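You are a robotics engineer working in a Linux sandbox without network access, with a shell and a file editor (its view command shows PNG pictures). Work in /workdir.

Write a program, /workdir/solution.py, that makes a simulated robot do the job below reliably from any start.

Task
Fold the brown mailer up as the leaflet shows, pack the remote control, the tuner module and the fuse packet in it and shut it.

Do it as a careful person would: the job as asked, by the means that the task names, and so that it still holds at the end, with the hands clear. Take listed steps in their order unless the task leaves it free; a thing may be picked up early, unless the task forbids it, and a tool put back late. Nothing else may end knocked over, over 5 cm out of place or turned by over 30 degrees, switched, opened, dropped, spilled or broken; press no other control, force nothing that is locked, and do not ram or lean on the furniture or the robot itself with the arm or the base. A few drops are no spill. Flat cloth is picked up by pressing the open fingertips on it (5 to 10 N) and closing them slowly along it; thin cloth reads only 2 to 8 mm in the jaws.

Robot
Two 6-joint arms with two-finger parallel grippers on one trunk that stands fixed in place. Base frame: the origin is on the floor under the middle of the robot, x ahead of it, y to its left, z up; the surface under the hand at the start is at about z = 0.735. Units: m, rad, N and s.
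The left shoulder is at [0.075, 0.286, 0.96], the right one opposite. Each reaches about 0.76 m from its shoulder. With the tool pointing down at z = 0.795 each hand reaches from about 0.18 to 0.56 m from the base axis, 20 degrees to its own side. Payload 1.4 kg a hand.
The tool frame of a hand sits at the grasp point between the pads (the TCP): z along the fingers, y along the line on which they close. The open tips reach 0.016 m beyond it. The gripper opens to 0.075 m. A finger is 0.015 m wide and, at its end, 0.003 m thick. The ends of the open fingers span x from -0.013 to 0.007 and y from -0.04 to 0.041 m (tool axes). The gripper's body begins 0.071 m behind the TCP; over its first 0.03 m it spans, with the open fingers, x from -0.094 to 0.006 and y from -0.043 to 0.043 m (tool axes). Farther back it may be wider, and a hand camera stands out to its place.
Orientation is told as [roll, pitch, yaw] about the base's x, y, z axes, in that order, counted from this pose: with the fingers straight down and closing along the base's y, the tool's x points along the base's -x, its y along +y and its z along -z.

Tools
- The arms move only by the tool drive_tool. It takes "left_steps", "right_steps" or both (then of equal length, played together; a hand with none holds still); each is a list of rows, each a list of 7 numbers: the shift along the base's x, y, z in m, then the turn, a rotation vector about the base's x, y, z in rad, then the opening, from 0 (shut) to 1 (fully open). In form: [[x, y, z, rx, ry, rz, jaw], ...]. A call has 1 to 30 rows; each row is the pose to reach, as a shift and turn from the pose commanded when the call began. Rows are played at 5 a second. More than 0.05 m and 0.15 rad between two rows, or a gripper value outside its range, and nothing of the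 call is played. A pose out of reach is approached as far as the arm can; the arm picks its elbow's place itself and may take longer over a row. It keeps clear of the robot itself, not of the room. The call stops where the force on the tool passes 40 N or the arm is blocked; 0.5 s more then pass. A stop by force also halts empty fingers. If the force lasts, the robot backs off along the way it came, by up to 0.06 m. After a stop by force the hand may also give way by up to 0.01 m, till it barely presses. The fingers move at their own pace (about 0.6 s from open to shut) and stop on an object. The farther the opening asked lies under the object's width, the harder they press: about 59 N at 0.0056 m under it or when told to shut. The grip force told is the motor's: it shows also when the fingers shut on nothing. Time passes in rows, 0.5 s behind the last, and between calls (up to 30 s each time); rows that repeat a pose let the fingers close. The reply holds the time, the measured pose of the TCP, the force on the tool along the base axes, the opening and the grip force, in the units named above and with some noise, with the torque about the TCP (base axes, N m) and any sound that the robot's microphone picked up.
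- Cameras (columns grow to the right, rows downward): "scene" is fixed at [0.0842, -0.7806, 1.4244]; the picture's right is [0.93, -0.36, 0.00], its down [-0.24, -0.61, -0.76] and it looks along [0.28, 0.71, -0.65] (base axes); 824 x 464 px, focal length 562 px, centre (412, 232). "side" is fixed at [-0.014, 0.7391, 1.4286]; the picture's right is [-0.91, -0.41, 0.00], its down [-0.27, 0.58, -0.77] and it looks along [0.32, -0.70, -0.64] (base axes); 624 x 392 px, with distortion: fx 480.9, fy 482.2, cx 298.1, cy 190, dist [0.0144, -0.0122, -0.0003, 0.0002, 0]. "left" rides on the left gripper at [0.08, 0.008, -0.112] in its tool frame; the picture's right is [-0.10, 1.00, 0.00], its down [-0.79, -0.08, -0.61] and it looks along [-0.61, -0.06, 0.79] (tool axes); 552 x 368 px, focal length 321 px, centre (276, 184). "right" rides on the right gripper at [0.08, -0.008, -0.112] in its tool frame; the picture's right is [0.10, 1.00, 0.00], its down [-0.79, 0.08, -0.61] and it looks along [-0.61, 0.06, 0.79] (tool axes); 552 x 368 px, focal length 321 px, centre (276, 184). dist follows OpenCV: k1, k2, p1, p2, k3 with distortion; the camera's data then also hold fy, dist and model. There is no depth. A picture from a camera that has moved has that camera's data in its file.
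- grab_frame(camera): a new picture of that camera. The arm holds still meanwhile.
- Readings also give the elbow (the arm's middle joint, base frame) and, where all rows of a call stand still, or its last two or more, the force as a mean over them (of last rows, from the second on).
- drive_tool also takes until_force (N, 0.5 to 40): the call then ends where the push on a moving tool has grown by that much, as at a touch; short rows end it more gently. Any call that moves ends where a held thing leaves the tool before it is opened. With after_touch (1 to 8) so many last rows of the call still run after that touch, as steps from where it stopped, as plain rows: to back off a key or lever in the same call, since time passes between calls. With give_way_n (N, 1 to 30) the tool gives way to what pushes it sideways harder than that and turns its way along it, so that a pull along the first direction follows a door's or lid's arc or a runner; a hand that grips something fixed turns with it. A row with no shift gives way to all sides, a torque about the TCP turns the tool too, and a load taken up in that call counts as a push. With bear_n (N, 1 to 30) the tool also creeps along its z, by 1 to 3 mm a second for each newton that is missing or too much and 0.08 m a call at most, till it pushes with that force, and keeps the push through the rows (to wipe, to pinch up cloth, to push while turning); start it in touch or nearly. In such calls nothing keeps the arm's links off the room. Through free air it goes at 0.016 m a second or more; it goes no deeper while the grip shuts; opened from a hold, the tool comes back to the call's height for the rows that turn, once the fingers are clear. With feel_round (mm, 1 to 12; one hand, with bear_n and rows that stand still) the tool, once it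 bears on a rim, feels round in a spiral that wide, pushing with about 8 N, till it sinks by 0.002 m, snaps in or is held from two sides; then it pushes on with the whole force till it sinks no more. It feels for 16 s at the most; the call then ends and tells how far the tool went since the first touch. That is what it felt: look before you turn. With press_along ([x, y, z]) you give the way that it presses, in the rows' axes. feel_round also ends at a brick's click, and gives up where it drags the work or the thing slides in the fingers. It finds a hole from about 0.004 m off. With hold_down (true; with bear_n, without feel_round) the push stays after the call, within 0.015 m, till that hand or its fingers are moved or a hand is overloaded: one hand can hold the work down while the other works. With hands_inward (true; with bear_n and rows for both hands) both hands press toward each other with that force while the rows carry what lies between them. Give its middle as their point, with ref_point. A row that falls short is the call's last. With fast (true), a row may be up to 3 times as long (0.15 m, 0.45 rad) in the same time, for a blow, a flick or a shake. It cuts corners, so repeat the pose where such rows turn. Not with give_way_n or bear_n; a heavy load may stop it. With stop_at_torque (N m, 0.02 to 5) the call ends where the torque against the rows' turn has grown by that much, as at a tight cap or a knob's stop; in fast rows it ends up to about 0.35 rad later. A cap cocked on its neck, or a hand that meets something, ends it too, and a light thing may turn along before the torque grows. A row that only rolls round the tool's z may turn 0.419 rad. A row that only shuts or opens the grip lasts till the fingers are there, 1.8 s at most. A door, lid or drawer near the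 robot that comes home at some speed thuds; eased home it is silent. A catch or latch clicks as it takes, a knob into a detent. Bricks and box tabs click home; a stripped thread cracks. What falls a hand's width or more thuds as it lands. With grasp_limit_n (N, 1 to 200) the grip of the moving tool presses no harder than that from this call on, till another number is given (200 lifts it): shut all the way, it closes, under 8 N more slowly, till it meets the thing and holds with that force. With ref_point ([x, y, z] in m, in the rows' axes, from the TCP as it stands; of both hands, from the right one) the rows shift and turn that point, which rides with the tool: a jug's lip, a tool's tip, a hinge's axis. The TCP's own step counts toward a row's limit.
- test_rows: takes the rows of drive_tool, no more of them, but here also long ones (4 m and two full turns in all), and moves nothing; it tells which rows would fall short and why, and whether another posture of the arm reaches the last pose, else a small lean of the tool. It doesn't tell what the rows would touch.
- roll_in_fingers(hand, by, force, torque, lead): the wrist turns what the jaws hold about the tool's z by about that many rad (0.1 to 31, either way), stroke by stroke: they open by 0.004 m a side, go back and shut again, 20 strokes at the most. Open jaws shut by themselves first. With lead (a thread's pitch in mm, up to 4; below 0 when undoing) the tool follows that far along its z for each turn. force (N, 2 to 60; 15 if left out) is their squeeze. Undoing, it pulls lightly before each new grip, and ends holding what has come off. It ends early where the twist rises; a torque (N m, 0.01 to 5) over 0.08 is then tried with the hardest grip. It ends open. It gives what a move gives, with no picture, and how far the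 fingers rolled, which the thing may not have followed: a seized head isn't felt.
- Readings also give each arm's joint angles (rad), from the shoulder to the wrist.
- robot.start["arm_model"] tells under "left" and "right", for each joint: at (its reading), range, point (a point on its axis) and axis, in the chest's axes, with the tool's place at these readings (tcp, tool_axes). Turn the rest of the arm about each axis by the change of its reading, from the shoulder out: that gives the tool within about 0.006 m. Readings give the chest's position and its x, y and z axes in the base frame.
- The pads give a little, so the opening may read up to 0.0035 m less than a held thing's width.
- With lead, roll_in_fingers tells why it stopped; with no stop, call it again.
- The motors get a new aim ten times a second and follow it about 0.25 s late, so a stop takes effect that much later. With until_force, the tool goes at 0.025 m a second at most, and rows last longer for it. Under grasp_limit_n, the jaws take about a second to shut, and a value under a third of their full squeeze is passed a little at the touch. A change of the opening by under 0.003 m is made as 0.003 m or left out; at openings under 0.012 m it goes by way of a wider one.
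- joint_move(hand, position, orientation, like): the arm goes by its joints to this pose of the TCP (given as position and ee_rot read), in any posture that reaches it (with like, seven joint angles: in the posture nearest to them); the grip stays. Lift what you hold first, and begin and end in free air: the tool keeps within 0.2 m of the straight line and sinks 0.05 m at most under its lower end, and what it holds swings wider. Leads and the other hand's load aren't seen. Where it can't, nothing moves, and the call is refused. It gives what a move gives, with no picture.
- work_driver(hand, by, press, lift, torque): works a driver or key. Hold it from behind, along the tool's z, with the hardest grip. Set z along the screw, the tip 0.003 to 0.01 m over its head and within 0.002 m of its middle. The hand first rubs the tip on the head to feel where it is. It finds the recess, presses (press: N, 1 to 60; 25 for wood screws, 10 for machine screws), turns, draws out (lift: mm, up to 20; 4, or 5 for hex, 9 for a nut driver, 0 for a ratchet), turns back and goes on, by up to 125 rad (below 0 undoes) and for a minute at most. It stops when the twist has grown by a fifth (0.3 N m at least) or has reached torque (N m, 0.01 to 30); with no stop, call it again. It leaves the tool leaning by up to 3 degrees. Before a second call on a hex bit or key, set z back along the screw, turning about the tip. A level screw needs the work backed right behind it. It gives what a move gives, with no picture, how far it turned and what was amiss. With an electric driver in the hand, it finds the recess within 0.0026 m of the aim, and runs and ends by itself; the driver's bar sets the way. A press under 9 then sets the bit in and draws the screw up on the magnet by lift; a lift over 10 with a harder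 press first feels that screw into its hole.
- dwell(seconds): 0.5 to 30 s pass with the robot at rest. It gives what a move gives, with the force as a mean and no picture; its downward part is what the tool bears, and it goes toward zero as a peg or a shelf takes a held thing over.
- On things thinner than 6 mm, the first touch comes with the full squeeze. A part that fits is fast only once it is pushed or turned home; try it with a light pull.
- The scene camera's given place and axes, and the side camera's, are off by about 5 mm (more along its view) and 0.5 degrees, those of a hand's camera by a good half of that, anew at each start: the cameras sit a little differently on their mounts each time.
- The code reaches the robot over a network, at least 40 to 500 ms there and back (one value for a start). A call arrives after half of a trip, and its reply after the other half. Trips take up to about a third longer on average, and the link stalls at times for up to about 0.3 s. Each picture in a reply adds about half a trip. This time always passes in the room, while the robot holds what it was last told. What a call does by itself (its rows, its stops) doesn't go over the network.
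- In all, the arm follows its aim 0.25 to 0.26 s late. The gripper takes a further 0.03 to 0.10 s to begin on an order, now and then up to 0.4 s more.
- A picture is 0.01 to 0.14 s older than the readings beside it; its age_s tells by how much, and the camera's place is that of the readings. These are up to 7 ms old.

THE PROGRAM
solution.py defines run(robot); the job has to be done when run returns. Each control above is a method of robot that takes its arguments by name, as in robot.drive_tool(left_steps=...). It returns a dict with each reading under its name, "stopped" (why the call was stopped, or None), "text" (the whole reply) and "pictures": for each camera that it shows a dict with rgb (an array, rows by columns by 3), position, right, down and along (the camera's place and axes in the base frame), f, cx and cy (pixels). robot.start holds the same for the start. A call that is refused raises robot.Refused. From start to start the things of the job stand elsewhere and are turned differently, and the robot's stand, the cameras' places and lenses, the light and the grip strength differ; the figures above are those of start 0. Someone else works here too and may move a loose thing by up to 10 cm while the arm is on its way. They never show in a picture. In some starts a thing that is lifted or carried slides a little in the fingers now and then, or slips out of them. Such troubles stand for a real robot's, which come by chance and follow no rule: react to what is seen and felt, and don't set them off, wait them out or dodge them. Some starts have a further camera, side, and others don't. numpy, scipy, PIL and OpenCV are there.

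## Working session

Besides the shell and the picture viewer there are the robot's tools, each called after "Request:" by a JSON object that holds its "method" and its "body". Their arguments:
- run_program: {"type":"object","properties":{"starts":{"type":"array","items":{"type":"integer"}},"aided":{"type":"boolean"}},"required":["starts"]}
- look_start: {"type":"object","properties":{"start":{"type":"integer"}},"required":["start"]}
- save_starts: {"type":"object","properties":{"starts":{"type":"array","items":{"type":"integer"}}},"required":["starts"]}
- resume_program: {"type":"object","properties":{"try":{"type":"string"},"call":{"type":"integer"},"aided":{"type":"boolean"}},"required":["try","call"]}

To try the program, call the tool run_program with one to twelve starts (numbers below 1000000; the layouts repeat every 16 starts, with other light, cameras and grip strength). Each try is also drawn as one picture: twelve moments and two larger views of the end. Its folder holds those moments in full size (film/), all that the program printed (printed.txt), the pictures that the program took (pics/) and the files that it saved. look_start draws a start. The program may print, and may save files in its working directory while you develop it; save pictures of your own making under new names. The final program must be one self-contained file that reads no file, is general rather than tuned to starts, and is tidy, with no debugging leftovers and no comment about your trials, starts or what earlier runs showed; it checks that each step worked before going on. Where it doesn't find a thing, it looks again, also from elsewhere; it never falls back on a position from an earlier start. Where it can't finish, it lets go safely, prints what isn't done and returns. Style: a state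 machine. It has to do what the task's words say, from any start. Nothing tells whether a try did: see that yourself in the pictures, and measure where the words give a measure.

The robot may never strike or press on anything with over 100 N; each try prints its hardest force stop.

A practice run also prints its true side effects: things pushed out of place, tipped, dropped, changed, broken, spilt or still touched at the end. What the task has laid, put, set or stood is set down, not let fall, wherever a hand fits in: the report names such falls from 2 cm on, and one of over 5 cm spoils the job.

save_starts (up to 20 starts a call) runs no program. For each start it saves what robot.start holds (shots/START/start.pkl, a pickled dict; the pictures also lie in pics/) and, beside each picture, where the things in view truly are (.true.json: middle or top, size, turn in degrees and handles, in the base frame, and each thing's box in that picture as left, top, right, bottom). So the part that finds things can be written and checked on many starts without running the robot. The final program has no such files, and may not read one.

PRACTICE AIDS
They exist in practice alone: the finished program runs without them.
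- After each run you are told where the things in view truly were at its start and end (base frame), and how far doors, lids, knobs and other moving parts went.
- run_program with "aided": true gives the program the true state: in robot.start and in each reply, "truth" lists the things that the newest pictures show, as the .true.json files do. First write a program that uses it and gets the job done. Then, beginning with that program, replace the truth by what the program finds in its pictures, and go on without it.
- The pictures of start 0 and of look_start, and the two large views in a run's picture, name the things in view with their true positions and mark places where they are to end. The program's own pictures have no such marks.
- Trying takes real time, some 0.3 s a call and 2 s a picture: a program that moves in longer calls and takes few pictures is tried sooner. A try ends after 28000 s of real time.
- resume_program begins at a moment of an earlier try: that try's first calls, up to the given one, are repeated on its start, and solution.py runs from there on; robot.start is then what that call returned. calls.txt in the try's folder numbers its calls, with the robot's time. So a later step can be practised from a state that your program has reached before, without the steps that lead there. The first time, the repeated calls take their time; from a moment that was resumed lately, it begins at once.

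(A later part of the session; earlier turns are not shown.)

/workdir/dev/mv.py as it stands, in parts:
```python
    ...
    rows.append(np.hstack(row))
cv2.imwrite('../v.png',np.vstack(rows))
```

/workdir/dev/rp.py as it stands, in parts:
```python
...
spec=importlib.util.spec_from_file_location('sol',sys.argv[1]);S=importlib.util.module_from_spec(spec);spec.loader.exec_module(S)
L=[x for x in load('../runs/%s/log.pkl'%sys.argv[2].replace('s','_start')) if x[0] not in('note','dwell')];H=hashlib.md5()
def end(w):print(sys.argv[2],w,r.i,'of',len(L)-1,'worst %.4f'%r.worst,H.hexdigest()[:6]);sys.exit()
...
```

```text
truly, parts that move: brown mailer left front ear turns from 90 (shut) to 0 (open) degrees: -0 at the start, -1.3 to 171.3 on the way, 89.5 at the end; brown mailer front wall turns from 90 (shut) to 0 (open) degrees: 0 at the start, 0 to 134.6 on the way, 89.3 at the end; brown mailer left outer wall turns from 90 (shut) to 0 (open) degrees: 0 at the start, -0.1 to 90.4 on the way, 89.6 at the end; brown mailer left wall top turns from 90 (shut) to 0 (open) degrees: -0 at the start, -0 to 90.2 on the way, 87.9 at the end; brown mailer left inner wall turns from 90 (shut) to 0 (open) degrees: -0 at the start, -0 to 123.6 on the way, 91.5 at the end; brown mailer right front ear turns from 90 (shut) to 0 (open) degrees: -0 at the start, -1.3 to 172 on the way, 89.5 at the end; brown mailer right wall top turns from 90 (shut) to 0 (open) degrees: -0 at the start, -0 to 92.1 on the way, 89.8 at the end; brown mailer right inner wall turns from 90 (shut) to 0 (open) degrees: -0 at the start, -0 to 123.5 on the way, 89.6 at the end

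start 211: the program ran to its end; ended at 612 s after 342 calls; force stops 1, the hardest at 40 N; side effects: none; picture: runs/040_start211/film.png
truly, at the start (base frame, m): brown mailer middle [0.362, 0.1, 0.747], turned -90.0 degrees; remote control middle [0.403, 0.491, 0.754], turned 94.0 degrees; brown mailer inside top [0.366, 0.1, 0.749], turned -90.0 degrees; tuner module middle [0.561, -0.256, 0.754], turned 95.0 degrees; fuse packet middle [0.282, -0.236, 0.754], turned 47.0 degrees; brown mailer right front ear middle [0.271, -0.02, 0.747], turned to -0.0 degrees (shut 90.0, open 0.0); brown mailer right wall top middle [0.362, -0.073, 0.747], turned to -0.0 degrees (shut 90.0, open 0.0); brown mailer right inner wall middle [0.362, -0.111, 0.747], turned to -0.0 degrees (shut 90.0, open 0.0); brown mailer right outer wall middle [0.362, -0.034, 0.747], turned to 0.0 degrees (shut 90.0, open 0.0); brown mailer front wall middle [0.27, 0.1, 0.747], turned to 0.0 degrees (shut 90.0, open 0.0); brown mailer left front ear middle [0.271, 0.22, 0.747], turned to -0.0 degrees (shut 90.0, open 0.0); brown mailer left outer wall middle [0.362, 0.234, 0.747], turned to 0.0 degrees (shut 90.0, open 0.0); brown mailer left wall top middle [0.362, 0.273, 0.747], turned to -0.0 degrees (shut 90.0, open 0.0); brown mailer right back ear middle [0.453, -0.02, 0.747], turned to 0.0 degrees (shut 90.0, open 0.0); brown mailer back wall middle [0.454, 0.1, 0.747], turned to -0.0 degrees (shut 90.0, open 0.0); brown mailer left inner wall middle [0.362, 0.311, 0.747], turned to -0.0 degrees (shut 90.0, open 0.0)
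truly, at the end (base frame, m): brown mailer middle [0.418, 0.008, 0.747], turned -91.0 degrees; brown mailer left wall top middle [0.42, 0.103, 0.818], turned to 91.4 degrees (shut 90.0, open 0.0); brown mailer right wall top middle [0.416, -0.087, 0.819], turned to 88.2 degrees (shut 90.0, open 0.0); brown mailer left outer wall middle [0.42, 0.107, 0.783], turned to 89.6 degrees (shut 90.0, open 0.0); brown mailer right outer wall middle [0.416, -0.09, 0.783], turned to 89.6 degrees (shut 90.0, open 0.0); brown mailer left lid wing middle [0.421, 0.095, 0.79], turned to 90.4 degrees (shut 90.0, open 0.0); brown mailer left inner wall middle [0.419, 0.1, 0.783], turned to 88.0 degrees (shut 90.0, open 0.0); brown mailer right lid wing middle [0.418, -0.078, 0.79], turned to 91.3 degrees (shut 90.0, open 0.0); brown mailer right inner wall middle [0.416, -0.083, 0.784], turned to 91.2 degrees (shut 90.0, open 0.0); black work board middle [0.443, 0.1, 0.74], turned -90.0 degrees; brown mailer lid middle [0.418, 0.008, 0.816], turned to 91.2 degrees (shut 90.0, open 0.0); brown mailer front wall middle [0.361, 0.009, 0.783], turned to 89.3 degrees (shut 90.0, open 0.0); brown mailer back wall middle [0.474, 0.007, 0.783], turned to 91.1 degrees (shut 90.0, open 0.0)
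truly, parts that move: brown mailer right front ear turns from 90 (shut) to 0 (open) degrees: -0 at the start, -1.4 to 172 on the way, 89.5 at the end; brown mailer right wall top turns from 90 (shut) to 0 (open) degrees: -0 at the start, -0 to 90.4 on the way, 88.2 at the end; brown mailer right inner wall turns from 90 (shut) to 0 (open) degrees: -0 at the start, -0 to 124.6 on the way, 91.2 at the end; brown mailer right outer wall turns from 90 (shut) to 0 (open) degrees: 0 at the start, -0.1 to 90.4 on the way, 89.6 at the end; brown mailer front wall turns from 90 (shut) to 0 (open) degrees: 0 at the start, 0 to 135.2 on the way, 89.3 at the end; brown mailer left front ear turns from 90 (shut) to 0 (open) degrees: -0 at the start, -1.4 to 171.7 on the way, 89.5 at the end; brown mailer left outer wall turns from 90 (shut) to 0 (open) degrees: 0 at the start, 0 to 90.3 on the way, 89.6 at the end; brown mailer left wall top turns from 90 (shut) to 0 (open) degrees: -0 at the start, -0 to 96.2 on the way, 91.4 at the end

start 212: the program ran to its end; ended at 586 s after 296 calls; force stops 0; side effects: none; picture: runs/040_start212/film.png
truly, at the start (base frame, m): brown mailer middle [0.317, -0.02, 0.747], turned -90.0 degrees; remote control middle [0.407, 0.367, 0.754], turned -4.0 degrees; brown mailer inside top [0.321, -0.02, 0.749], turned -90.0 degrees; tuner module middle [0.477, -0.262, 0.754], turned 171.0 degrees; fuse packet middle [0.402, -0.429, 0.754], turned 85.0 degrees; brown mailer left outer wall middle [0.317, 0.114, 0.747], turned to 0.0 degrees (shut 90.0, open 0.0); brown mailer left wall top middle [0.317, 0.153, 0.747], turned to -0.0 degrees (shut 90.0, open 0.0); brown mailer left back ear middle [0.408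, 0.1, 0.747], turned to 0.0 degrees (shut 90.0, open 0.0); brown mailer left front ear middle [0.226, 0.1, 0.747], turned to -0.0 degrees (shut 90.0, open 0.0); brown mailer left inner wall middle [0.317, 0.191, 0.747], turned to -0.0 degrees (shut 90.0, open 0.0); brown mailer back wall middle [0.409, -0.02, 0.747], turned to -0.0 degrees (shut 90.0, open 0.0); black work board middle [0.397, -0.02, 0.74], turned -90.0 degrees; brown mailer front wall middle [0.225, -0.02, 0.747], turned to 0.0 degrees (shut 90.0, open 0.0); brown mailer right wall top middle [0.317, -0.193, 0.747], turned to -0.0 degrees (shut 90.0, open 0.0); brown mailer left lid wing middle [0.499, 0.093, 0.747], turned to 0.0 degrees (shut 90.0, open 0.0); brown mailer right outer wall middle [0.317, -0.154, 0.747], turned to 0.0 degrees (shut 90.0, open 0.0)
truly, at the end (base frame, m): brown mailer middle [0.394, 0.002, 0.747], turned -89.0 degrees; brown mailer left wall top middle [0.393, 0.097, 0.819], turned to 88.8 degrees (shut 90.0, open 0.0); brown mailer right wall top middle [0.396, -0.094, 0.819], turned to 89.6 degrees (shut 90.0, open 0.0); brown mailer left outer wall middle [0.392, 0.1, 0.783], turned to 89.6 degrees (shut 90.0, open 0.0); brown mailer right outer wall middle [0.396, -0.097, 0.783], turned to 89.6 degrees (shut 90.0, open 0.0); brown mailer left lid wing middle [0.394, 0.088, 0.79], turned to 91.4 degrees (shut 90.0, open 0.0); brown mailer right lid wing middle [0.397, -0.085, 0.79], turned to 91.0 degrees (shut 90.0, open 0.0); brown mailer left inner wall middle [0.393, 0.093, 0.784], turned to 90.6 degrees (shut 90.0, open 0.0); brown mailer right inner wall middle [0.396, -0.09, 0.784], turned to 89.9 degrees (shut 90.0, open 0.0); brown mailer lid middle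 [0.394, 0.002, 0.816], turned to 91.3 degrees (shut 90.0, open 0.0); brown mailer front wall middle [0.337, 0.001, 0.783], turned to 89.3 degrees (shut 90.0, open 0.0); black work board middle [0.397, -0.02, 0.74], turned -90.0 degrees; brown mailer back wall middle [0.45, 0.003, 0.783], turned to 91.1 degrees (shut 90.0, open 0.0)
truly, parts that move: brown mailer left outer wall turns from 90 (shut) to 0 (open) degrees: 0 at the start, 0 to 90.4 on the way, 89.6 at the end; brown mailer left wall top turns from 90 (shut) to 0 (open) degrees: -0 at the start, -0 to 90.6 on the way, 88.8 at the end; brown mailer left back ear turns from 90 (shut) to 0 (open) degrees: 0 at the start, 0 to 172 on the way, 89.5 at the end; brown mailer left front ear turns from 90 (shut) to 0 (open) degrees: -0 at the start, -2 to 172 on the way, 89.5 at the end; brown mailer left inner wall turns from 90 (shut) to 0 (open) degrees: -0 at the start, -0 to 124.9 on the way, 90.6 at the end; brown mailer back wall turns from 90 (shut) to 0 (open) degrees: -0 at the start, -0.1 to 91.1 on the way, 91.1 at the end; brown mailer front wall turns from 90 (shut) to 0 (open) degrees: 0 at the start, 0 to 135.5 on the way, 89.3 at the end; brown mailer right wall top turns from 90 (shut) to 0 (open) degrees: -0 at the start, -0 to 91.2 on the way, 89.6 at the end

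start 213: the program ran to its end; ended at 581 s after 303 calls; force stops 0; side effects: none; picture: runs/040_start213/film.png
truly, at the start (base frame, m): brown mailer middle [0.417, -0.02, 0.747], turned -90.0 degrees; remote control middle [0.424, 0.367, 0.754], turned -68.0 degrees; brown mailer inside top [0.421, -0.02, 0.749], turned -90.0 degrees; tuner module middle [0.599, -0.338, 0.754], turned 10.0 degrees; fuse packet middle [0.553, -0.439, 0.754], turned 62.0 degrees; brown mailer left front ear middle [0.326, 0.1, 0.747], turned to -0.0 degrees (shut 90.0, open 0.0); brown mailer front wall middle [0.325, -0.02, 0.747], turned to 0.0 degrees (shut 90.0, open 0.0); brown mailer left outer wall middle [0.417, 0.114, 0.747], turned to 0.0 degrees (shut 90.0, open 0.0); brown mailer left wall top middle [0.417, 0.153, 0.747], turned to -0.0 degrees (shut 90.0, open 0.0); brown mailer left inner wall middle [0.417, 0.191, 0.747], turned to -0.0 degrees (shut 90.0, open 0.0); brown mailer right front ear middle [0.326, -0.14, 0.747], turned to -0.0 degrees (shut 90.0, open 0.0); brown mailer left back ear middle [0.508, 0.1, 0.747], turned to 0.0 degrees (shut 90.0, open 0.0); black work board middle [0.497, -0.02, 0.74], turned -90.0 degrees; brown mailer back wall middle [0.509, -0.02, 0.747], turned to -0.0 degrees (shut 90.0, open 0.0); brown mailer right outer wall middle [0.417, -0.154, 0.747], turned to 0.0 degrees (shut 90.0, open 0.0); brown mailer right wall top middle [0.417, -0.193, 0.747], turned to -0.0 degrees (shut 90.0, open 0.0)
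truly, at the end (base frame, m): brown mailer middle [0.396, 0.003, 0.747], turned -88.0 degrees; brown mailer right wall top middle [0.398, -0.092, 0.819], turned to 89.7 degrees (shut 90.0, open 0.0); brown mailer left wall top middle [0.393, 0.098, 0.819], turned to 87.9 degrees (shut 90.0, open 0.0); brown mailer right outer wall middle [0.399, -0.096, 0.783], turned to 89.6 degrees (shut 90.0, open 0.0); brown mailer left outer wall middle [0.393, 0.101, 0.783], turned to 89.6 degrees (shut 90.0, open 0.0); brown mailer right lid wing middle [0.4, -0.084, 0.79], turned to 91.5 degrees (shut 90.0, open 0.0); brown mailer right inner wall middle [0.398, -0.089, 0.784], turned to 89.8 degrees (shut 90.0, open 0.0); brown mailer left inner wall middle [0.393, 0.094, 0.784], turned to 91.5 degrees (shut 90.0, open 0.0); brown mailer lid middle [0.396, 0.003, 0.816], turned to 91.3 degrees (shut 90.0, open 0.0); brown mailer front wall middle [0.339, 0.001, 0.783], turned to 89.3 degrees (shut 90.0, open 0.0); brown mailer back wall middle [0.452, 0.004, 0.783], turned to 91.1 degrees (shut 90.0, open 0.0); black work board middle [0.497, -0.02, 0.74], turned -90.0 degrees
truly, parts that move: brown mailer left front ear turns from 90 (shut) to 0 (open) degrees: -0 at the start, -1.2 to 172 on the way, 89.5 at the end; brown mailer front wall turns from 90 (shut) to 0 (open) degrees: 0 at the start, 0 to 134.4 on the way, 89.3 at the end; brown mailer left outer wall turns from 90 (shut) to 0 (open) degrees: 0 at the start, -0.3 to 90.4 on the way, 89.6 at the end; brown mailer left wall top turns from 90 (shut) to 0 (open) degrees: -0 at the start, -0 to 89.9 on the way, 87.9 at the end; brown mailer left inner wall turns from 90 (shut) to 0 (open) degrees: -0 at the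 start, -0 to 123.9 on the way, 91.5 at the end; brown mailer right front ear turns from 90 (shut) to 0 (open) degrees: -0 at the start, -1.2 to 172 on the way, 89.5 at the end; brown mailer left back ear turns from 90 (shut) to 0 (open) degrees: 0 at the start, 0 to 172 on the way, 89.5 at the end; brown mailer back wall turns from 90 (shut) to 0 (open) degrees: -0 at the start, -0.2 to 91.1 on the way, 91.1 at the end

start 214: the program ran to its end; ended at 627 s after 296 calls; force stops 0; side effects: none; picture: runs/040_start214/film.png
truly, at the start (base frame, m): brown mailer middle [0.31, -0.045, 0.747], turned -91.0 degrees; remote control middle [0.323, 0.356, 0.754], turned -44.0 degrees; brown mailer inside top [0.314, -0.045, 0.749], turned -91.0 degrees; tuner module middle [0.469, -0.282, 0.754], turned -169.0 degrees; fuse packet middle [0.266, -0.371, 0.754], turned -103.0 degrees; brown mailer right wall top middle [0.307, -0.218, 0.747], turned to -0.0 degrees (shut 90.0, open 0.0); brown mailer right outer wall middle [0.308, -0.179, 0.747], turned to 0.0 degrees (shut 90.0, open 0.0); brown mailer left outer wall middle [0.312, 0.089, 0.747], turned to 0.0 degrees (shut 90.0, open 0.0); brown mailer right inner wall middle [0.307, -0.256, 0.747], turned to -0.0 degrees (shut 90.0, open 0.0); brown mailer left front ear middle [0.221, 0.077, 0.747], turned to -0.0 degrees (shut 90.0, open 0.0); brown mailer right back ear middle [0.399, -0.167, 0.747], turned to 0.0 degrees (shut 90.0, open 0.0); brown mailer left wall top middle [0.313, 0.128, 0.747], turned to -0.0 degrees (shut 90.0, open 0.0); brown mailer front wall middle [0.218, -0.044, 0.747], turned to 0.0 degrees (shut 90.0, open 0.0); brown mailer left back ear middle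 [0.402, 0.074, 0.747], turned to 0.0 degrees (shut 90.0, open 0.0); brown mailer left inner wall middle [0.313, 0.166, 0.747], turned to -0.0 degrees (shut 90.0, open 0.0); brown mailer right front ear middle [0.217, -0.164, 0.747], turned to -0.0 degrees (shut 90.0, open 0.0)
truly, at the end (base frame, m): brown mailer right wall top middle [0.406, -0.104, 0.819], turned to 89.0 degrees (shut 90.0, open 0.0); brown mailer left wall top middle [0.413, 0.086, 0.819], turned to 88.8 degrees (shut 90.0, open 0.0); brown mailer right outer wall middle [0.406, -0.107, 0.783], turned to 89.6 degrees (shut 90.0, open 0.0); brown mailer right inner wall middle [0.406, -0.1, 0.784], turned to 90.5 degrees (shut 90.0, open 0.0); brown mailer left outer wall middle [0.413, 0.09, 0.783], turned to 89.6 degrees (shut 90.0, open 0.0); brown mailer left lid wing middle [0.414, 0.078, 0.79], turned to 90.9 degrees (shut 90.0, open 0.0); brown mailer left inner wall middle [0.413, 0.083, 0.784], turned to 90.6 degrees (shut 90.0, open 0.0); brown mailer lid middle [0.41, -0.009, 0.816], turned to 91.3 degrees (shut 90.0, open 0.0); black work board middle [0.39, -0.046, 0.74], turned -91.0 degrees; brown mailer front wall middle [0.353, -0.007, 0.783], turned to 89.3 degrees (shut 90.0, open 0.0); brown mailer back wall middle [0.465, -0.011, 0.783], turned to 91.1 degrees (shut 90.0, open 0.0)
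truly, parts that move: brown mailer right wall top turns from 90 (shut) to 0 (open) degrees: -0 at the start, -0.1 to 90.9 on the way, 89 at the end; brown mailer right outer wall turns from 90 (shut) to 0 (open) degrees: 0 at the start, -0.2 to 90.4 on the way, 89.6 at the end; brown mailer left outer wall turns from 90 (shut) to 0 (open) degrees: 0 at the start, 0 to 90.4 on the way, 89.6 at the end; brown mailer right inner wall turns from 90 (shut) to 0 (open) degrees: -0 at the start, -0 to 123.5 on the way, 90.5 at the end; brown mailer left front ear turns from 90 (shut) to 0 (open) degrees: -0 at the start, -1 to 172 on the way, 89.5 at the end; brown mailer right back ear turns from 90 (shut) to 0 (open) degrees: 0 at the start, 0 to 172 on the way, 89.5 at the end; brown mailer left wall top turns from 90 (shut) to 0 (open) degrees: -0 at the start, -0.1 to 89.8 on the way, 88.8 at the end; brown mailer front wall turns from 90 (shut) to 0 (open) degrees: 0 at the start, 0 to 134.9 on the way, 89.3 at the end

start 215: the program ran to its end; ended at 545 s after 292 calls; force stops 0; side effects: none; picture: runs/040_start215/film.png
truly, at the start (base frame, m): brown mailer middle [0.412, -0.028, 0.747], turned -90.0 degrees; remote control middle [0.399, 0.334, 0.754], turned 65.0 degrees; brown mailer inside top [0.416, -0.028, 0.749], turned -90.0 degrees; tuner module middle [0.544, -0.389, 0.754], turned 32.0 degrees; fuse packet middle [0.38, -0.353, 0.754], turned -96.0 degrees; brown mailer right front ear middle [0.322, -0.148, 0.747], turned to -0.0 degrees (shut 90.0, open 0.0); brown mailer right inner wall middle [0.412, -0.239, 0.747], turned to -0.0 degrees (shut 90.0, open 0.0); brown mailer right wall top middle [0.412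, -0.2, 0.747], turned to -0.0 degrees (shut 90.0, open 0.0); brown mailer right outer wall middle [0.412, -0.162, 0.747], turned to 0.0 degrees (shut 90.0, open 0.0); brown mailer left front ear middle [0.321, 0.092, 0.747], turned to -0.0 degrees (shut 90.0, open 0.0); brown mailer front wall middle [0.32, -0.028, 0.747], turned to 0.0 degrees (shut 90.0, open 0.0); brown mailer left outer wall middle [0.412, 0.106, 0.747], turned to 0.0 degrees (shut 90.0, open 0.0); brown mailer left wall top middle [0.412, 0.145, 0.747], turned to -0.0 degrees (shut 90.0, open 0.0); brown mailer right back ear middle [0.503, -0.148, 0.747], turned to 0.0 degrees (shut 90.0, open 0.0); brown mailer left inner wall middle [0.412, 0.184, 0.747], turned to -0.0 degrees (shut 90.0, open 0.0); brown mailer left back ear middle [0.503, 0.093, 0.747], turned to 0.0 degrees (shut 90.0, open 0.0)
truly, at the end (base frame, m): brown mailer middle [0.391, -0.022, 0.747], turned -88.0 degrees; brown mailer right wall top middle [0.394, -0.117, 0.819], turned to 89.4 degrees (shut 90.0, open 0.0); brown mailer left wall top middle [0.388, 0.073, 0.819], turned to 88.2 degrees (shut 90.0, open 0.0); brown mailer right outer wall middle [0.394, -0.121, 0.783], turned to 89.6 degrees (shut 90.0, open 0.0); brown mailer left outer wall middle [0.387, 0.076, 0.783], turned to 89.6 degrees (shut 90.0, open 0.0); brown mailer right lid wing middle [0.395, -0.109, 0.79], turned to 91.2 degrees (shut 90.0, open 0.0); brown mailer right inner wall middle [0.393, -0.114, 0.784], turned to 90.0 degrees (shut 90.0, open 0.0); brown mailer left lid wing middle [0.39, 0.065, 0.79], turned to 89.2 degrees (shut 90.0, open 0.0); brown mailer left inner wall middle [0.388, 0.069, 0.784], turned to 91.2 degrees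 (shut 90.0, open 0.0); brown mailer lid middle [0.391, -0.022, 0.816], turned to 91.3 degrees (shut 90.0, open 0.0); brown mailer front wall middle [0.334, -0.024, 0.783], turned to 89.3 degrees (shut 90.0, open 0.0); brown mailer back wall middle [0.446, -0.02, 0.783], turned to 91.1 degrees (shut 90.0, open 0.0); black work board middle [0.492, -0.027, 0.74], turned -90.0 degrees
truly, parts that move: brown mailer right front ear turns from 90 (shut) to 0 (open) degrees: -0 at the start, -1.2 to 172 on the way, 89.5 at the end; brown mailer right inner wall turns from 90 (shut) to 0 (open) degrees: -0 at the start, -0 to 123.9 on the way, 90 at the end; brown mailer right wall top turns from 90 (shut) to 0 (open) degrees: -0 at the start, -0.1 to 91.3 on the way, 89.4 at the end; brown mailer right outer wall turns from 90 (shut) to 0 (open) degrees: 0 at the start, 0 to 90.4 on the way, 89.6 at the end; brown mailer left front ear turns from 90 (shut) to 0 (open) degrees: -0 at the start, -1.2 to 172 on the way, 89.5 at the end; brown mailer front wall turns from 90 (shut) to 0 (open) degrees: 0 at the start, 0 to 135 on the way, 89.3 at the end; brown mailer left outer wall turns from 90 (shut) to 0 (open) degrees: 0 at the start, -0.1 to 90.4 on the way, 89.6 at the end; brown mailer left wall top turns from 90 (shut) to 0 (open) degrees: -0 at the start, -0.1 to 89.6 on the way, 88.2 at the end

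start 220: the program ran to its end; ended at 518 s after 291 calls; force stops 0; side effects: none; picture: runs/040_start220/film.png
truly, at the start (base frame, m): brown mailer middle [0.367, -0.02, 0.747], turned -90.0 degrees; remote control middle [0.41, 0.402, 0.754], turned 123.0 degrees; brown mailer inside top [0.371, -0.02, 0.749], turned -90.0 degrees; tuner module middle [0.517, -0.24, 0.754], turned 100.0 degrees; fuse packet middle [0.377, -0.439, 0.754], turned -29.0 degrees; brown mailer right wall top middle [0.367, -0.193, 0.747], turned to -0.0 degrees (shut 90.0, open 0.0); brown mailer right inner wall middle [0.367, -0.231, 0.747], turned to -0.0 degrees (shut 90.0, open 0.0); brown mailer left front ear middle [0.276, 0.1, 0.747], turned to -0.0 degrees (shut 90.0, open 0.0); brown mailer left outer wall middle [0.367, 0.114, 0.747], turned to 0.0 degrees (shut 90.0, open 0.0); brown mailer right outer wall middle [0.367, -0.154, 0.747], turned to 0.0 degrees (shut 90.0, open 0.0); brown mailer left wall top middle [0.367, 0.153, 0.747], turned to -0.0 degrees (shut 90.0, open 0.0); brown mailer right front ear middle [0.276, -0.14, 0.747], turned to -0.0 degrees (shut 90.0, open 0.0); brown mailer left inner wall middle [0.367, 0.191, 0.747], turned to -0.0 degrees (shut 90.0, open 0.0); brown mailer front wall middle [0.275, -0.02, 0.747], turned to 0.0 degrees (shut 90.0, open 0.0); brown mailer left back ear middle [0.458, 0.1, 0.747], turned to 0.0 degrees (shut 90.0, open 0.0); brown mailer right back ear middle [0.458, -0.14, 0.747], turned to 0.0 degrees (shut 90.0, open 0.0)
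truly, at the end (base frame, m): brown mailer middle [0.399, 0.011, 0.747], turned -89.0 degrees; brown mailer right wall top middle [0.4, -0.084, 0.819], turned to 90.1 degrees (shut 90.0, open 0.0); brown mailer left wall top middle [0.398, 0.106, 0.819], turned to 88.7 degrees (shut 90.0, open 0.0); brown mailer right outer wall middle [0.4, -0.088, 0.783], turned to 89.6 degrees (shut 90.0, open 0.0); brown mailer right lid wing middle [0.402, -0.076, 0.79], turned to 90.8 degrees (shut 90.0, open 0.0); brown mailer right inner wall middle [0.4, -0.081, 0.784], turned to 89.3 degrees (shut 90.0, open 0.0); brown mailer left outer wall middle [0.398, 0.109, 0.783], turned to 89.6 degrees (shut 90.0, open 0.0); brown mailer left lid wing middle [0.4, 0.098, 0.79], turned to 89.5 degrees (shut 90.0, open 0.0); brown mailer left inner wall middle [0.398, 0.102, 0.784], turned to 90.7 degrees (shut 90.0, open 0.0); brown mailer lid middle [0.4, 0.011, 0.816], turned to 91.3 degrees (shut 90.0, open 0.0); brown mailer front wall middle [0.342, 0.01, 0.783], turned to 89.3 degrees (shut 90.0, open 0.0); brown mailer tuck flap middle [0.345, 0.01, 0.782], turned to 88.3 degrees (shut 90.0, open 0.0); black work board middle [0.447, -0.02, 0.74], turned -90.0 degrees; brown mailer back wall middle [0.455, 0.011, 0.783], turned to 91.1 degrees (shut 90.0, open 0.0)
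truly, parts that move: brown mailer right wall top turns from 90 (shut) to 0 (open) degrees: -0 at the start, -0 to 91.9 on the way, 90.1 at the end; brown mailer right inner wall turns from 90 (shut) to 0 (open) degrees: -0 at the start, -0 to 124 on the way, 89.3 at the end; brown mailer left front ear turns from 90 (shut) to 0 (open) degrees: -0 at the start, -1.2 to 172 on the way, 89.5 at the end; brown mailer left outer wall turns from 90 (shut) to 0 (open) degrees: 0 at the start, -0.1 to 90.4 on the way, 89.6 at the end; brown mailer right outer wall turns from 90 (shut) to 0 (open) degrees: 0 at the start, 0 to 90.4 on the way, 89.6 at the end; brown mailer left wall top turns from 90 (shut) to 0 (open) degrees: -0 at the start, -0 to 90.5 on the way, 88.7 at the end; brown mailer right front ear turns from 90 (shut) to 0 (open) degrees: -0 at the start, -1.2 to 172 on the way, 89.5 at the end; brown mailer left inner wall turns from 90 (shut) to 0 (open) degrees: -0 at the start, -0 to 124.2 on the way, 90.7 at the end

start 221: the program ran to its end; ended at 622 s after 288 calls; force stops 0; side effects: none; picture: runs/040_start221/film.png
truly, at the start (base frame, m): brown mailer middle [0.361, -0.002, 0.747], turned -91.0 degrees; remote control middle [0.435, 0.416, 0.754], turned -142.0 degrees; brown mailer inside top [0.365, -0.002, 0.749], turned -91.0 degrees; tuner module middle [0.471, -0.368, 0.754], turned 106.0 degrees; fuse packet middle [0.304, -0.357, 0.754], turned 150.0 degrees; brown mailer left front ear middle [0.272, 0.119, 0.747], turned to -0.0 degrees (shut 90.0, open 0.0); brown mailer front wall middle [0.269, -0.001, 0.747], turned to 0.0 degrees (shut 90.0, open 0.0); brown mailer right front ear middle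 [0.269, -0.122, 0.747], turned to -0.0 degrees (shut 90.0, open 0.0); brown mailer left outer wall middle [0.362, 0.132, 0.747], turned to 0.0 degrees (shut 90.0, open 0.0); brown mailer right wall top middle [0.359, -0.175, 0.747], turned to -0.0 degrees (shut 90.0, open 0.0); brown mailer right outer wall middle [0.359, -0.136, 0.747], turned to 0.0 degrees (shut 90.0, open 0.0); brown mailer right inner wall middle [0.359, -0.214, 0.747], turned to -0.0 degrees (shut 90.0, open 0.0); brown mailer left wall top middle [0.363, 0.17, 0.747], turned to -0.0 degrees (shut 90.0, open 0.0); brown mailer left inner wall middle [0.363, 0.209, 0.747], turned to -0.0 degrees (shut 90.0, open 0.0); brown mailer right back ear middle [0.45, -0.124, 0.747], turned to 0.0 degrees (shut 90.0, open 0.0); brown mailer left back ear middle [0.453, 0.117, 0.747], turned to 0.0 degrees (shut 90.0, open 0.0)
truly, at the end (base frame, m): brown mailer middle [0.396, 0.005, 0.747], turned -91.0 degrees; brown mailer right wall top middle [0.394, -0.09, 0.819], turned to 88.9 degrees (shut 90.0, open 0.0); brown mailer left wall top middle [0.398, 0.101, 0.819], turned to 88.5 degrees (shut 90.0, open 0.0); brown mailer right outer wall middle [0.394, -0.093, 0.783], turned to 89.6 degrees (shut 90.0, open 0.0); brown mailer left outer wall middle [0.398, 0.104, 0.783], turned to 89.6 degrees (shut 90.0, open 0.0); brown mailer right lid wing middle [0.396, -0.081, 0.79], turned to 91.0 degrees (shut 90.0, open 0.0); brown mailer right inner wall middle [0.395, -0.086, 0.784], turned to 90.5 degrees (shut 90.0, open 0.0); brown mailer left inner wall middle [0.398, 0.097, 0.784], turned to 90.9 degrees (shut 90.0, open 0.0); brown mailer lid middle [0.397, 0.005, 0.816], turned to 91.3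 degrees (shut 90.0, open 0.0); brown mailer front wall middle [0.34, 0.007, 0.783], turned to 89.3 degrees (shut 90.0, open 0.0); brown mailer back wall middle [0.452, 0.004, 0.783], turned to 91.1 degrees (shut 90.0, open 0.0); black work board middle [0.441, -0.003, 0.74], turned -91.0 degrees
truly, parts that move: brown mailer left front ear turns from 90 (shut) to 0 (open) degrees: -0 at the start, -1.2 to 172 on the way, 89.5 at the end; brown mailer front wall turns from 90 (shut) to 0 (open) degrees: 0 at the start, 0 to 134.7 on the way, 89.3 at the end; brown mailer right front ear turns from 90 (shut) to 0 (open) degrees: -0 at the start, -1.2 to 172 on the way, 89.5 at the end; brown mailer left outer wall turns from 90 (shut) to 0 (open) degrees: 0 at the start, 0 to 90.4 on the way, 89.6 at the end; brown mailer right wall top turns from 90 (shut) to 0 (open) degrees: -0 at the start, -0 to 90.6 on the way, 88.9 at the end; brown mailer right outer wall turns from 90 (shut) to 0 (open) degrees: 0 at the start, 0 to 90.4 on the way, 89.6 at the end; brown mailer right inner wall turns from 90 (shut) to 0 (open) degrees: -0 at the start, -0 to 123.7 on the way, 90.5 at the end; brown mailer left wall top turns from 90 (shut) to 0 (open) degrees: -0 at the start, -0 to 89.6 on the way, 88.5 at the end

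start 222: the program ran to its end; ended at 640 s after 307 calls; force stops 0; side effects: none; picture: runs/040_start222/film.png
truly, at the start (base frame, m): brown mailer middle [0.367, -0.07, 0.747], turned -90.0 degrees; remote control middle [0.37, 0.34, 0.754], turned 83.0 degrees; brown mailer inside top [0.371, -0.07, 0.749], turned -90.0 degrees; tuner module middle [0.579, -0.333, 0.754], turned -142.0 degrees; fuse packet middle [0.45, -0.409, 0.754], turned -147.0 degrees; brown mailer left front ear middle [0.276, 0.05, 0.747], turned to -0.0 degrees (shut 90.0, open 0.0); brown mailer left outer wall middle [0.367, 0.064, 0.747], turned to 0.0 degrees (shut 90.0, open 0.0); brown mailer left wall top middle [0.367, 0.103, 0.747], turned to -0.0 degrees (shut 90.0, open 0.0); brown mailer front wall middle [0.275, -0.07, 0.747], turned to 0.0 degrees (shut 90.0, open 0.0); brown mailer left inner wall middle [0.367, 0.141, 0.747], turned to -0.0 degrees (shut 90.0, open 0.0); brown mailer left back ear middle [0.458, 0.05, 0.747], turned to 0.0 degrees (shut 90.0, open 0.0); black work board middle [0.447, -0.07, 0.74], turned -90.0 degrees; brown mailer back wall middle [0.459, -0.07, 0.747], turned to -0.0 degrees (shut 90.0, open 0.0); brown mailer right front ear middle [0.276, -0.19, 0.747], turned to -0.0 degrees (shut 90.0, open 0.0); brown mailer right outer wall middle [0.367, -0.204, 0.747], turned to 0.0 degrees (shut 90.0, open 0.0); brown mailer left lid wing middle [0.549, 0.043, 0.747], turned to 0.0 degrees (shut 90.0, open 0.0)
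truly, at the end (base frame, m): brown mailer middle [0.395, -0.018, 0.747], turned -88.0 degrees; brown mailer right wall top middle [0.398, -0.113, 0.819], turned to 89.0 degrees (shut 90.0, open 0.0); brown mailer left wall top middle [0.392, 0.077, 0.819], turned to 88.3 degrees (shut 90.0, open 0.0); brown mailer right outer wall middle [0.398, -0.116, 0.783], turned to 89.6 degrees (shut 90.0, open 0.0); brown mailer left outer wall middle [0.391, 0.081, 0.783], turned to 89.6 degrees (shut 90.0, open 0.0); brown mailer right lid wing middle [0.399, -0.104, 0.79], turned to 90.5 degrees (shut 90.0, open 0.0); brown mailer right inner wall middle [0.398, -0.109, 0.784], turned to 90.4 degrees (shut 90.0, open 0.0); brown mailer left inner wall middle [0.392, 0.074, 0.784], turned to 91.1 degrees (shut 90.0, open 0.0); brown mailer left lid wing middle [0.394, 0.068, 0.79], turned to 92.5 degrees (shut 90.0, open 0.0); brown mailer lid middle [0.395, -0.018, 0.816], turned to 91.3 degrees (shut 90.0, open 0.0); brown mailer front wall middle [0.338, -0.02, 0.783], turned to 89.3 degrees (shut 90.0, open 0.0); black work board middle [0.447, -0.07, 0.74], turned -90.0 degrees; brown mailer back wall middle [0.45, -0.016, 0.783], turned to 91.1 degrees (shut 90.0, open 0.0)
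truly, parts that move: brown mailer left front ear turns from 90 (shut) to 0 (open) degrees: -0 at the start, -1.6 to 167.4 on the way, 89.5 at the end; brown mailer left outer wall turns from 90 (shut) to 0 (open) degrees: 0 at the start, -0.1 to 90.4 on the way, 89.6 at the end; brown mailer left wall top turns from 90 (shut) to 0 (open) degrees: -0 at the start, -0 to 90.5 on the way, 88.3 at the end; brown mailer front wall turns from 90 (shut) to 0 (open) degrees: 0 at the start, 0 to 135.3 on the way, 89.3 at the end; brown mailer left inner wall turns from 90 (shut) to 0 (open) degrees: -0 at the start, -0 to 124.1 on the way, 91.1 at the end; brown mailer left back ear turns from 90 (shut) to 0 (open) degrees: 0 at the start, 0 to 172 on the way, 89.5 at the end; brown mailer back wall turns from 90 (shut) to 0 (open) degrees: -0 at the start, -0.2 to 91.1 on the way, 91.1 at the end; brown mailer right front ear turns from 90 (shut) to 0 (open) degrees: -0 at the start, -1.6 to 172 on the way, 89.5 at the end

start 223: the program ran to its end; ended at 543 s after 311 calls; force stops 0; side effects: none; picture: runs/040_start223/film.png
truly, at the start (base frame, m): brown mailer middle [0.412, 0.04, 0.747], turned -89.0 degrees; remote control middle [0.466, 0.417, 0.754], turned 109.0 degrees; brown mailer inside top [0.416, 0.04, 0.749], turned -89.0 degrees; tuner module middle [0.615, -0.301, 0.754], turned -157.0 degrees; fuse packet middle [0.444, -0.306, 0.754], turned -99.0 degrees; brown mailer left front ear middle [0.32, 0.159, 0.747], turned to -0.0 degrees (shut 90.0, open 0.0); brown mailer front wall middle [0.32, 0.039, 0.747], turned to 0.0 degrees (shut 90.0, open 0.0); brown mailer left outer wall middle [0.41, 0.174, 0.747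], turned to 0.0 degrees (shut 90.0, open 0.0); brown mailer left wall top middle [0.41, 0.213, 0.747], turned to -0.0 degrees (shut 90.0, open 0.0); brown mailer left inner wall middle [0.409, 0.251, 0.747], turned to -0.0 degrees (shut 90.0, open 0.0); brown mailer right front ear middle [0.322, -0.081, 0.747], turned to -0.0 degrees (shut 90.0, open 0.0); brown mailer left back ear middle [0.501, 0.161, 0.747], turned to 0.0 degrees (shut 90.0, open 0.0); black work board middle [0.492, 0.041, 0.74], turned -89.0 degrees; brown mailer back wall middle [0.504, 0.041, 0.747], turned to -0.0 degrees (shut 90.0, open 0.0); brown mailer right outer wall middle [0.413, -0.094, 0.747], turned to 0.0 degrees (shut 90.0, open 0.0); brown mailer right wall top middle [0.413, -0.133, 0.747], turned to -0.0 degrees (shut 90.0, open 0.0)
truly, at the end (base frame, m): brown mailer middle [0.407, 0.003, 0.747], turned -91.0 degrees; brown mailer right wall top middle [0.405, -0.093, 0.819], turned to 88.2 degrees (shut 90.0, open 0.0); brown mailer left wall top middle [0.409, 0.098, 0.819], turned to 89.5 degrees (shut 90.0, open 0.0); brown mailer right outer wall middle [0.405, -0.096, 0.783], turned to 89.6 degrees (shut 90.0, open 0.0); brown mailer left outer wall middle [0.409, 0.101, 0.783], turned to 89.6 degrees (shut 90.0, open 0.0); brown mailer left lid wing middle [0.41, 0.09, 0.79], turned to 89.2 degrees (shut 90.0, open 0.0); brown mailer right lid wing middle [0.407, -0.084, 0.79], turned to 90.9 degrees (shut 90.0, open 0.0); brown mailer right inner wall middle [0.405, -0.089, 0.784], turned to 91.2 degrees (shut 90.0, open 0.0); brown mailer left inner wall middle [0.409, 0.094, 0.784], turned to 89.9 degrees (shut 90.0, open 0.0); brown mailer lid middle [0.407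, 0.003, 0.816], turned to 91.4 degrees (shut 90.0, open 0.0); brown mailer front wall middle [0.35, 0.004, 0.783], turned to 89.3 degrees (shut 90.0, open 0.0); brown mailer back wall middle [0.463, 0.001, 0.783], turned to 91.1 degrees (shut 90.0, open 0.0); black work board middle [0.492, 0.04, 0.74], turned -89.0 degrees
truly, parts that move: brown mailer left front ear turns from 90 (shut) to 0 (open) degrees: -0 at the start, -2.1 to 172 on the way, 89.5 at the end; brown mailer front wall turns from 90 (shut) to 0 (open) degrees: 0 at the start, 0 to 135.6 on the way, 89.3 at the end; brown mailer left outer wall turns from 90 (shut) to 0 (open) degrees: 0 at the start, 0 to 90.4 on the way, 89.6 at the end; brown mailer left wall top turns from 90 (shut) to 0 (open) degrees: -0 at the start, -0 to 91.3 on the way, 89.5 at the end; brown mailer left inner wall turns from 90 (shut) to 0 (open) degrees: -0 at the start, -0 to 123.7 on the way, 89.9 at the end; brown mailer right front ear turns from 90 (shut) to 0 (open) degrees: -0 at the start, -2.1 to 172 on the way, 89.5 at the end; brown mailer left back ear turns from 90 (shut) to 0 (open) degrees: 0 at the start, 0 to 172 on the way, 89.5 at the end; brown mailer back wall turns from 90 (shut) to 0 (open) degrees: -0 at the start, -0.2 to 91.1 on the way, 91.1 at the end
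```

View /workdir/runs/040_start209/film.png

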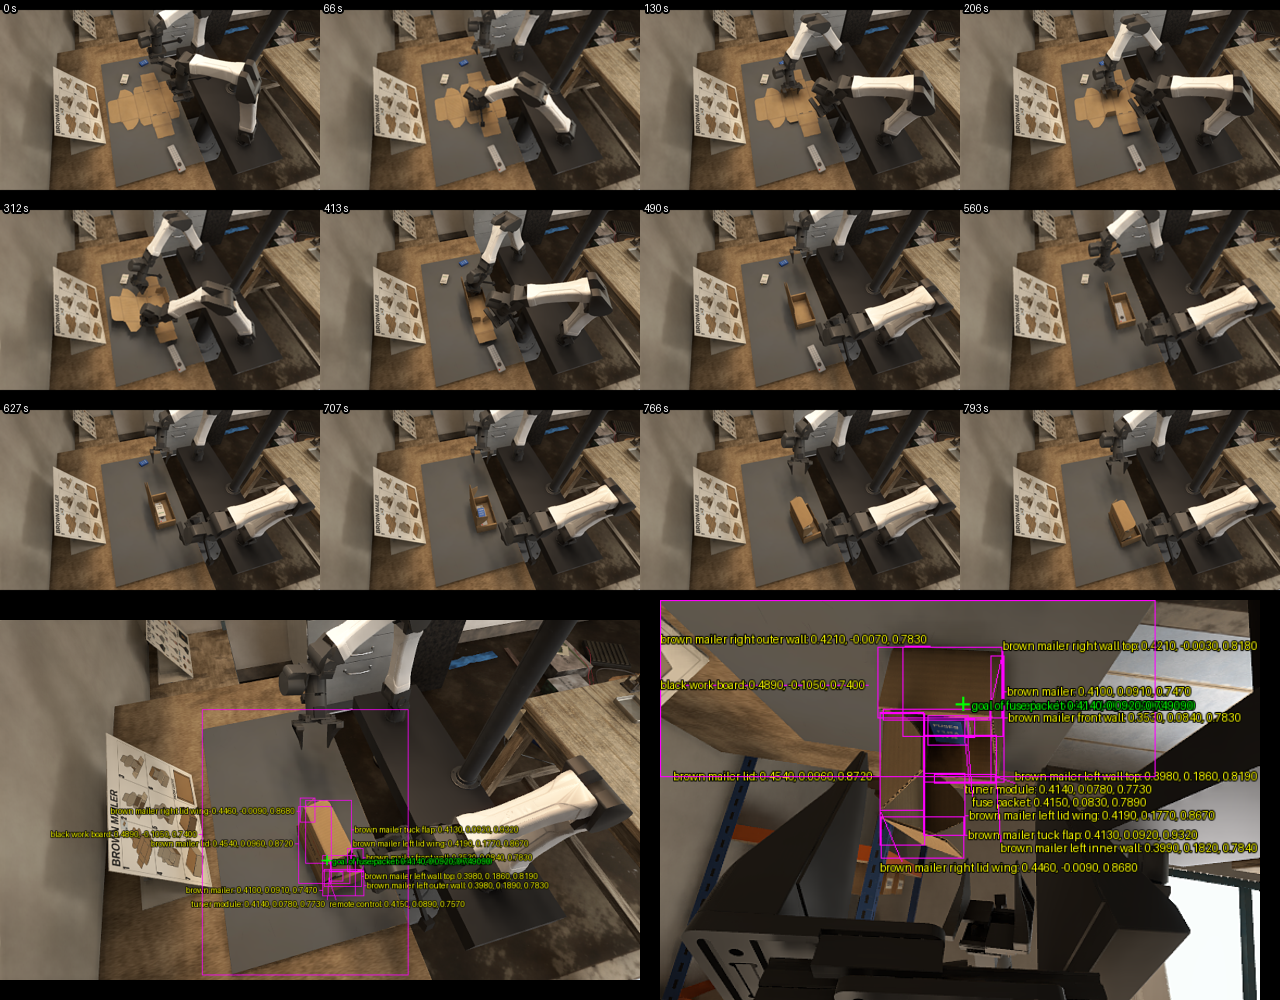

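```bash
cd /workdir/runs/040_start209; cat printed.txt; tail -62 calls.txt | cut -c1-150 | grep -v grab_frame; ls pics | tail -40 | grep png | tr '\n' ' '; cat pics/$(ls pics | tail -2 | head -1) | head -c 600
```

```text
packing the three things: the tuner module is not squarely in the jaws
284 657.2 s drive_tool
293 668.0 s drive_tool
294 674.8 s drive_tool
295 681.6 s drive_tool
296 683.8 s drive_tool
297 687.1 s drive_tool
302 697.7 s drive_tool
303 699.5 s drive_tool
304 702.2 s drive_tool
305 705.0 s drive_tool
310 715.9 s drive_tool
311 717.6 s drive_tool
312 720.5 s drive_tool
313 723.3 s drive_tool
318 734.0 s drive_tool
319 735.9 s drive_tool
320 738.7 s drive_tool
321 741.4 s drive_tool
326 749.2 s drive_tool
327 753.5 s drive_tool
328 757.2 s drive_tool
329 760.9 s drive_tool
330 764.4 s drive_tool
335 773.0 s drive_tool
339 779.8 s drive_tool
340 786.7 s drive_tool
341 790.3 s drive_tool
340_side.png 345_left.png 346_right.png 347_scene.png 348_side.png 353_left.png 354_right.png 355_scene.png 356_side.png 362_left.png 363_right.png 364_scene.png 365_side.png 367_left.png 368_scene.png 369_side.png 373_left.png 374_right.png 375_scene.png 376_side.png {"position": [0.0882, -0.6766, 1.5611], "right": [0.8686, -0.4956, 0.0], "down": [-0.3839, -0.6729, -0.6323], "along": [0.3134, 0.5492, -0.7747], "f": 478.0, "cx": 298.1, "cy": 190.0, "fy": 479.2, "dist": [0.0144, -0.0122, -0.0003, 0.0002, 0], "model": "radial", "age_s": 0.1}
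```

```bash
cd /workdir/dev && cat > pp.py <<'E'
"""pp.py RUNsSTART n ...: the program's pictures nearest before these picture numbers, one row each -> ../v.png"""
import sys,glob,cv2,numpy as np
d='../runs/'+sys.argv[1].replace('s','_start')+'/pics/';rows=[]
for n in sys.argv[2:]:
    row=[]
    for cam in('scene','left','right'):
        f=max((f for f in glob.glob(d+'*_'+cam+'.png') if int(f[len(d):].split('_')[0])<=int(n)));im=cv2.imread(f)
        im=cv2.resize(im[60:360,190:640] if cam=='scene' else im,(420,280),interpolation=cv2.INTER_AREA);im=np.clip(im*(215/np.percentile(im,97)),0,255).astype(np.uint8);cv2.putText(im,f[len(d):],(4,14),0,.5,(0,255,255),1);row.append(im)
    rows.append(np.hstack(row))
cv2.imwrite('../v.png',np.vstack(rows))
E
ls ../runs/040_start209/pics | grep scene.png | tail -12 | tr '\n' ' '; python3 pp.py 040s209 321 332 340 348 356
```

```text
296_scene.png 300_scene.png 304_scene.png 318_scene.png 322_scene.png 331_scene.png 339_scene.png 347_scene.png 355_scene.png 364_scene.png 368_scene.png 375_scene.png 
```

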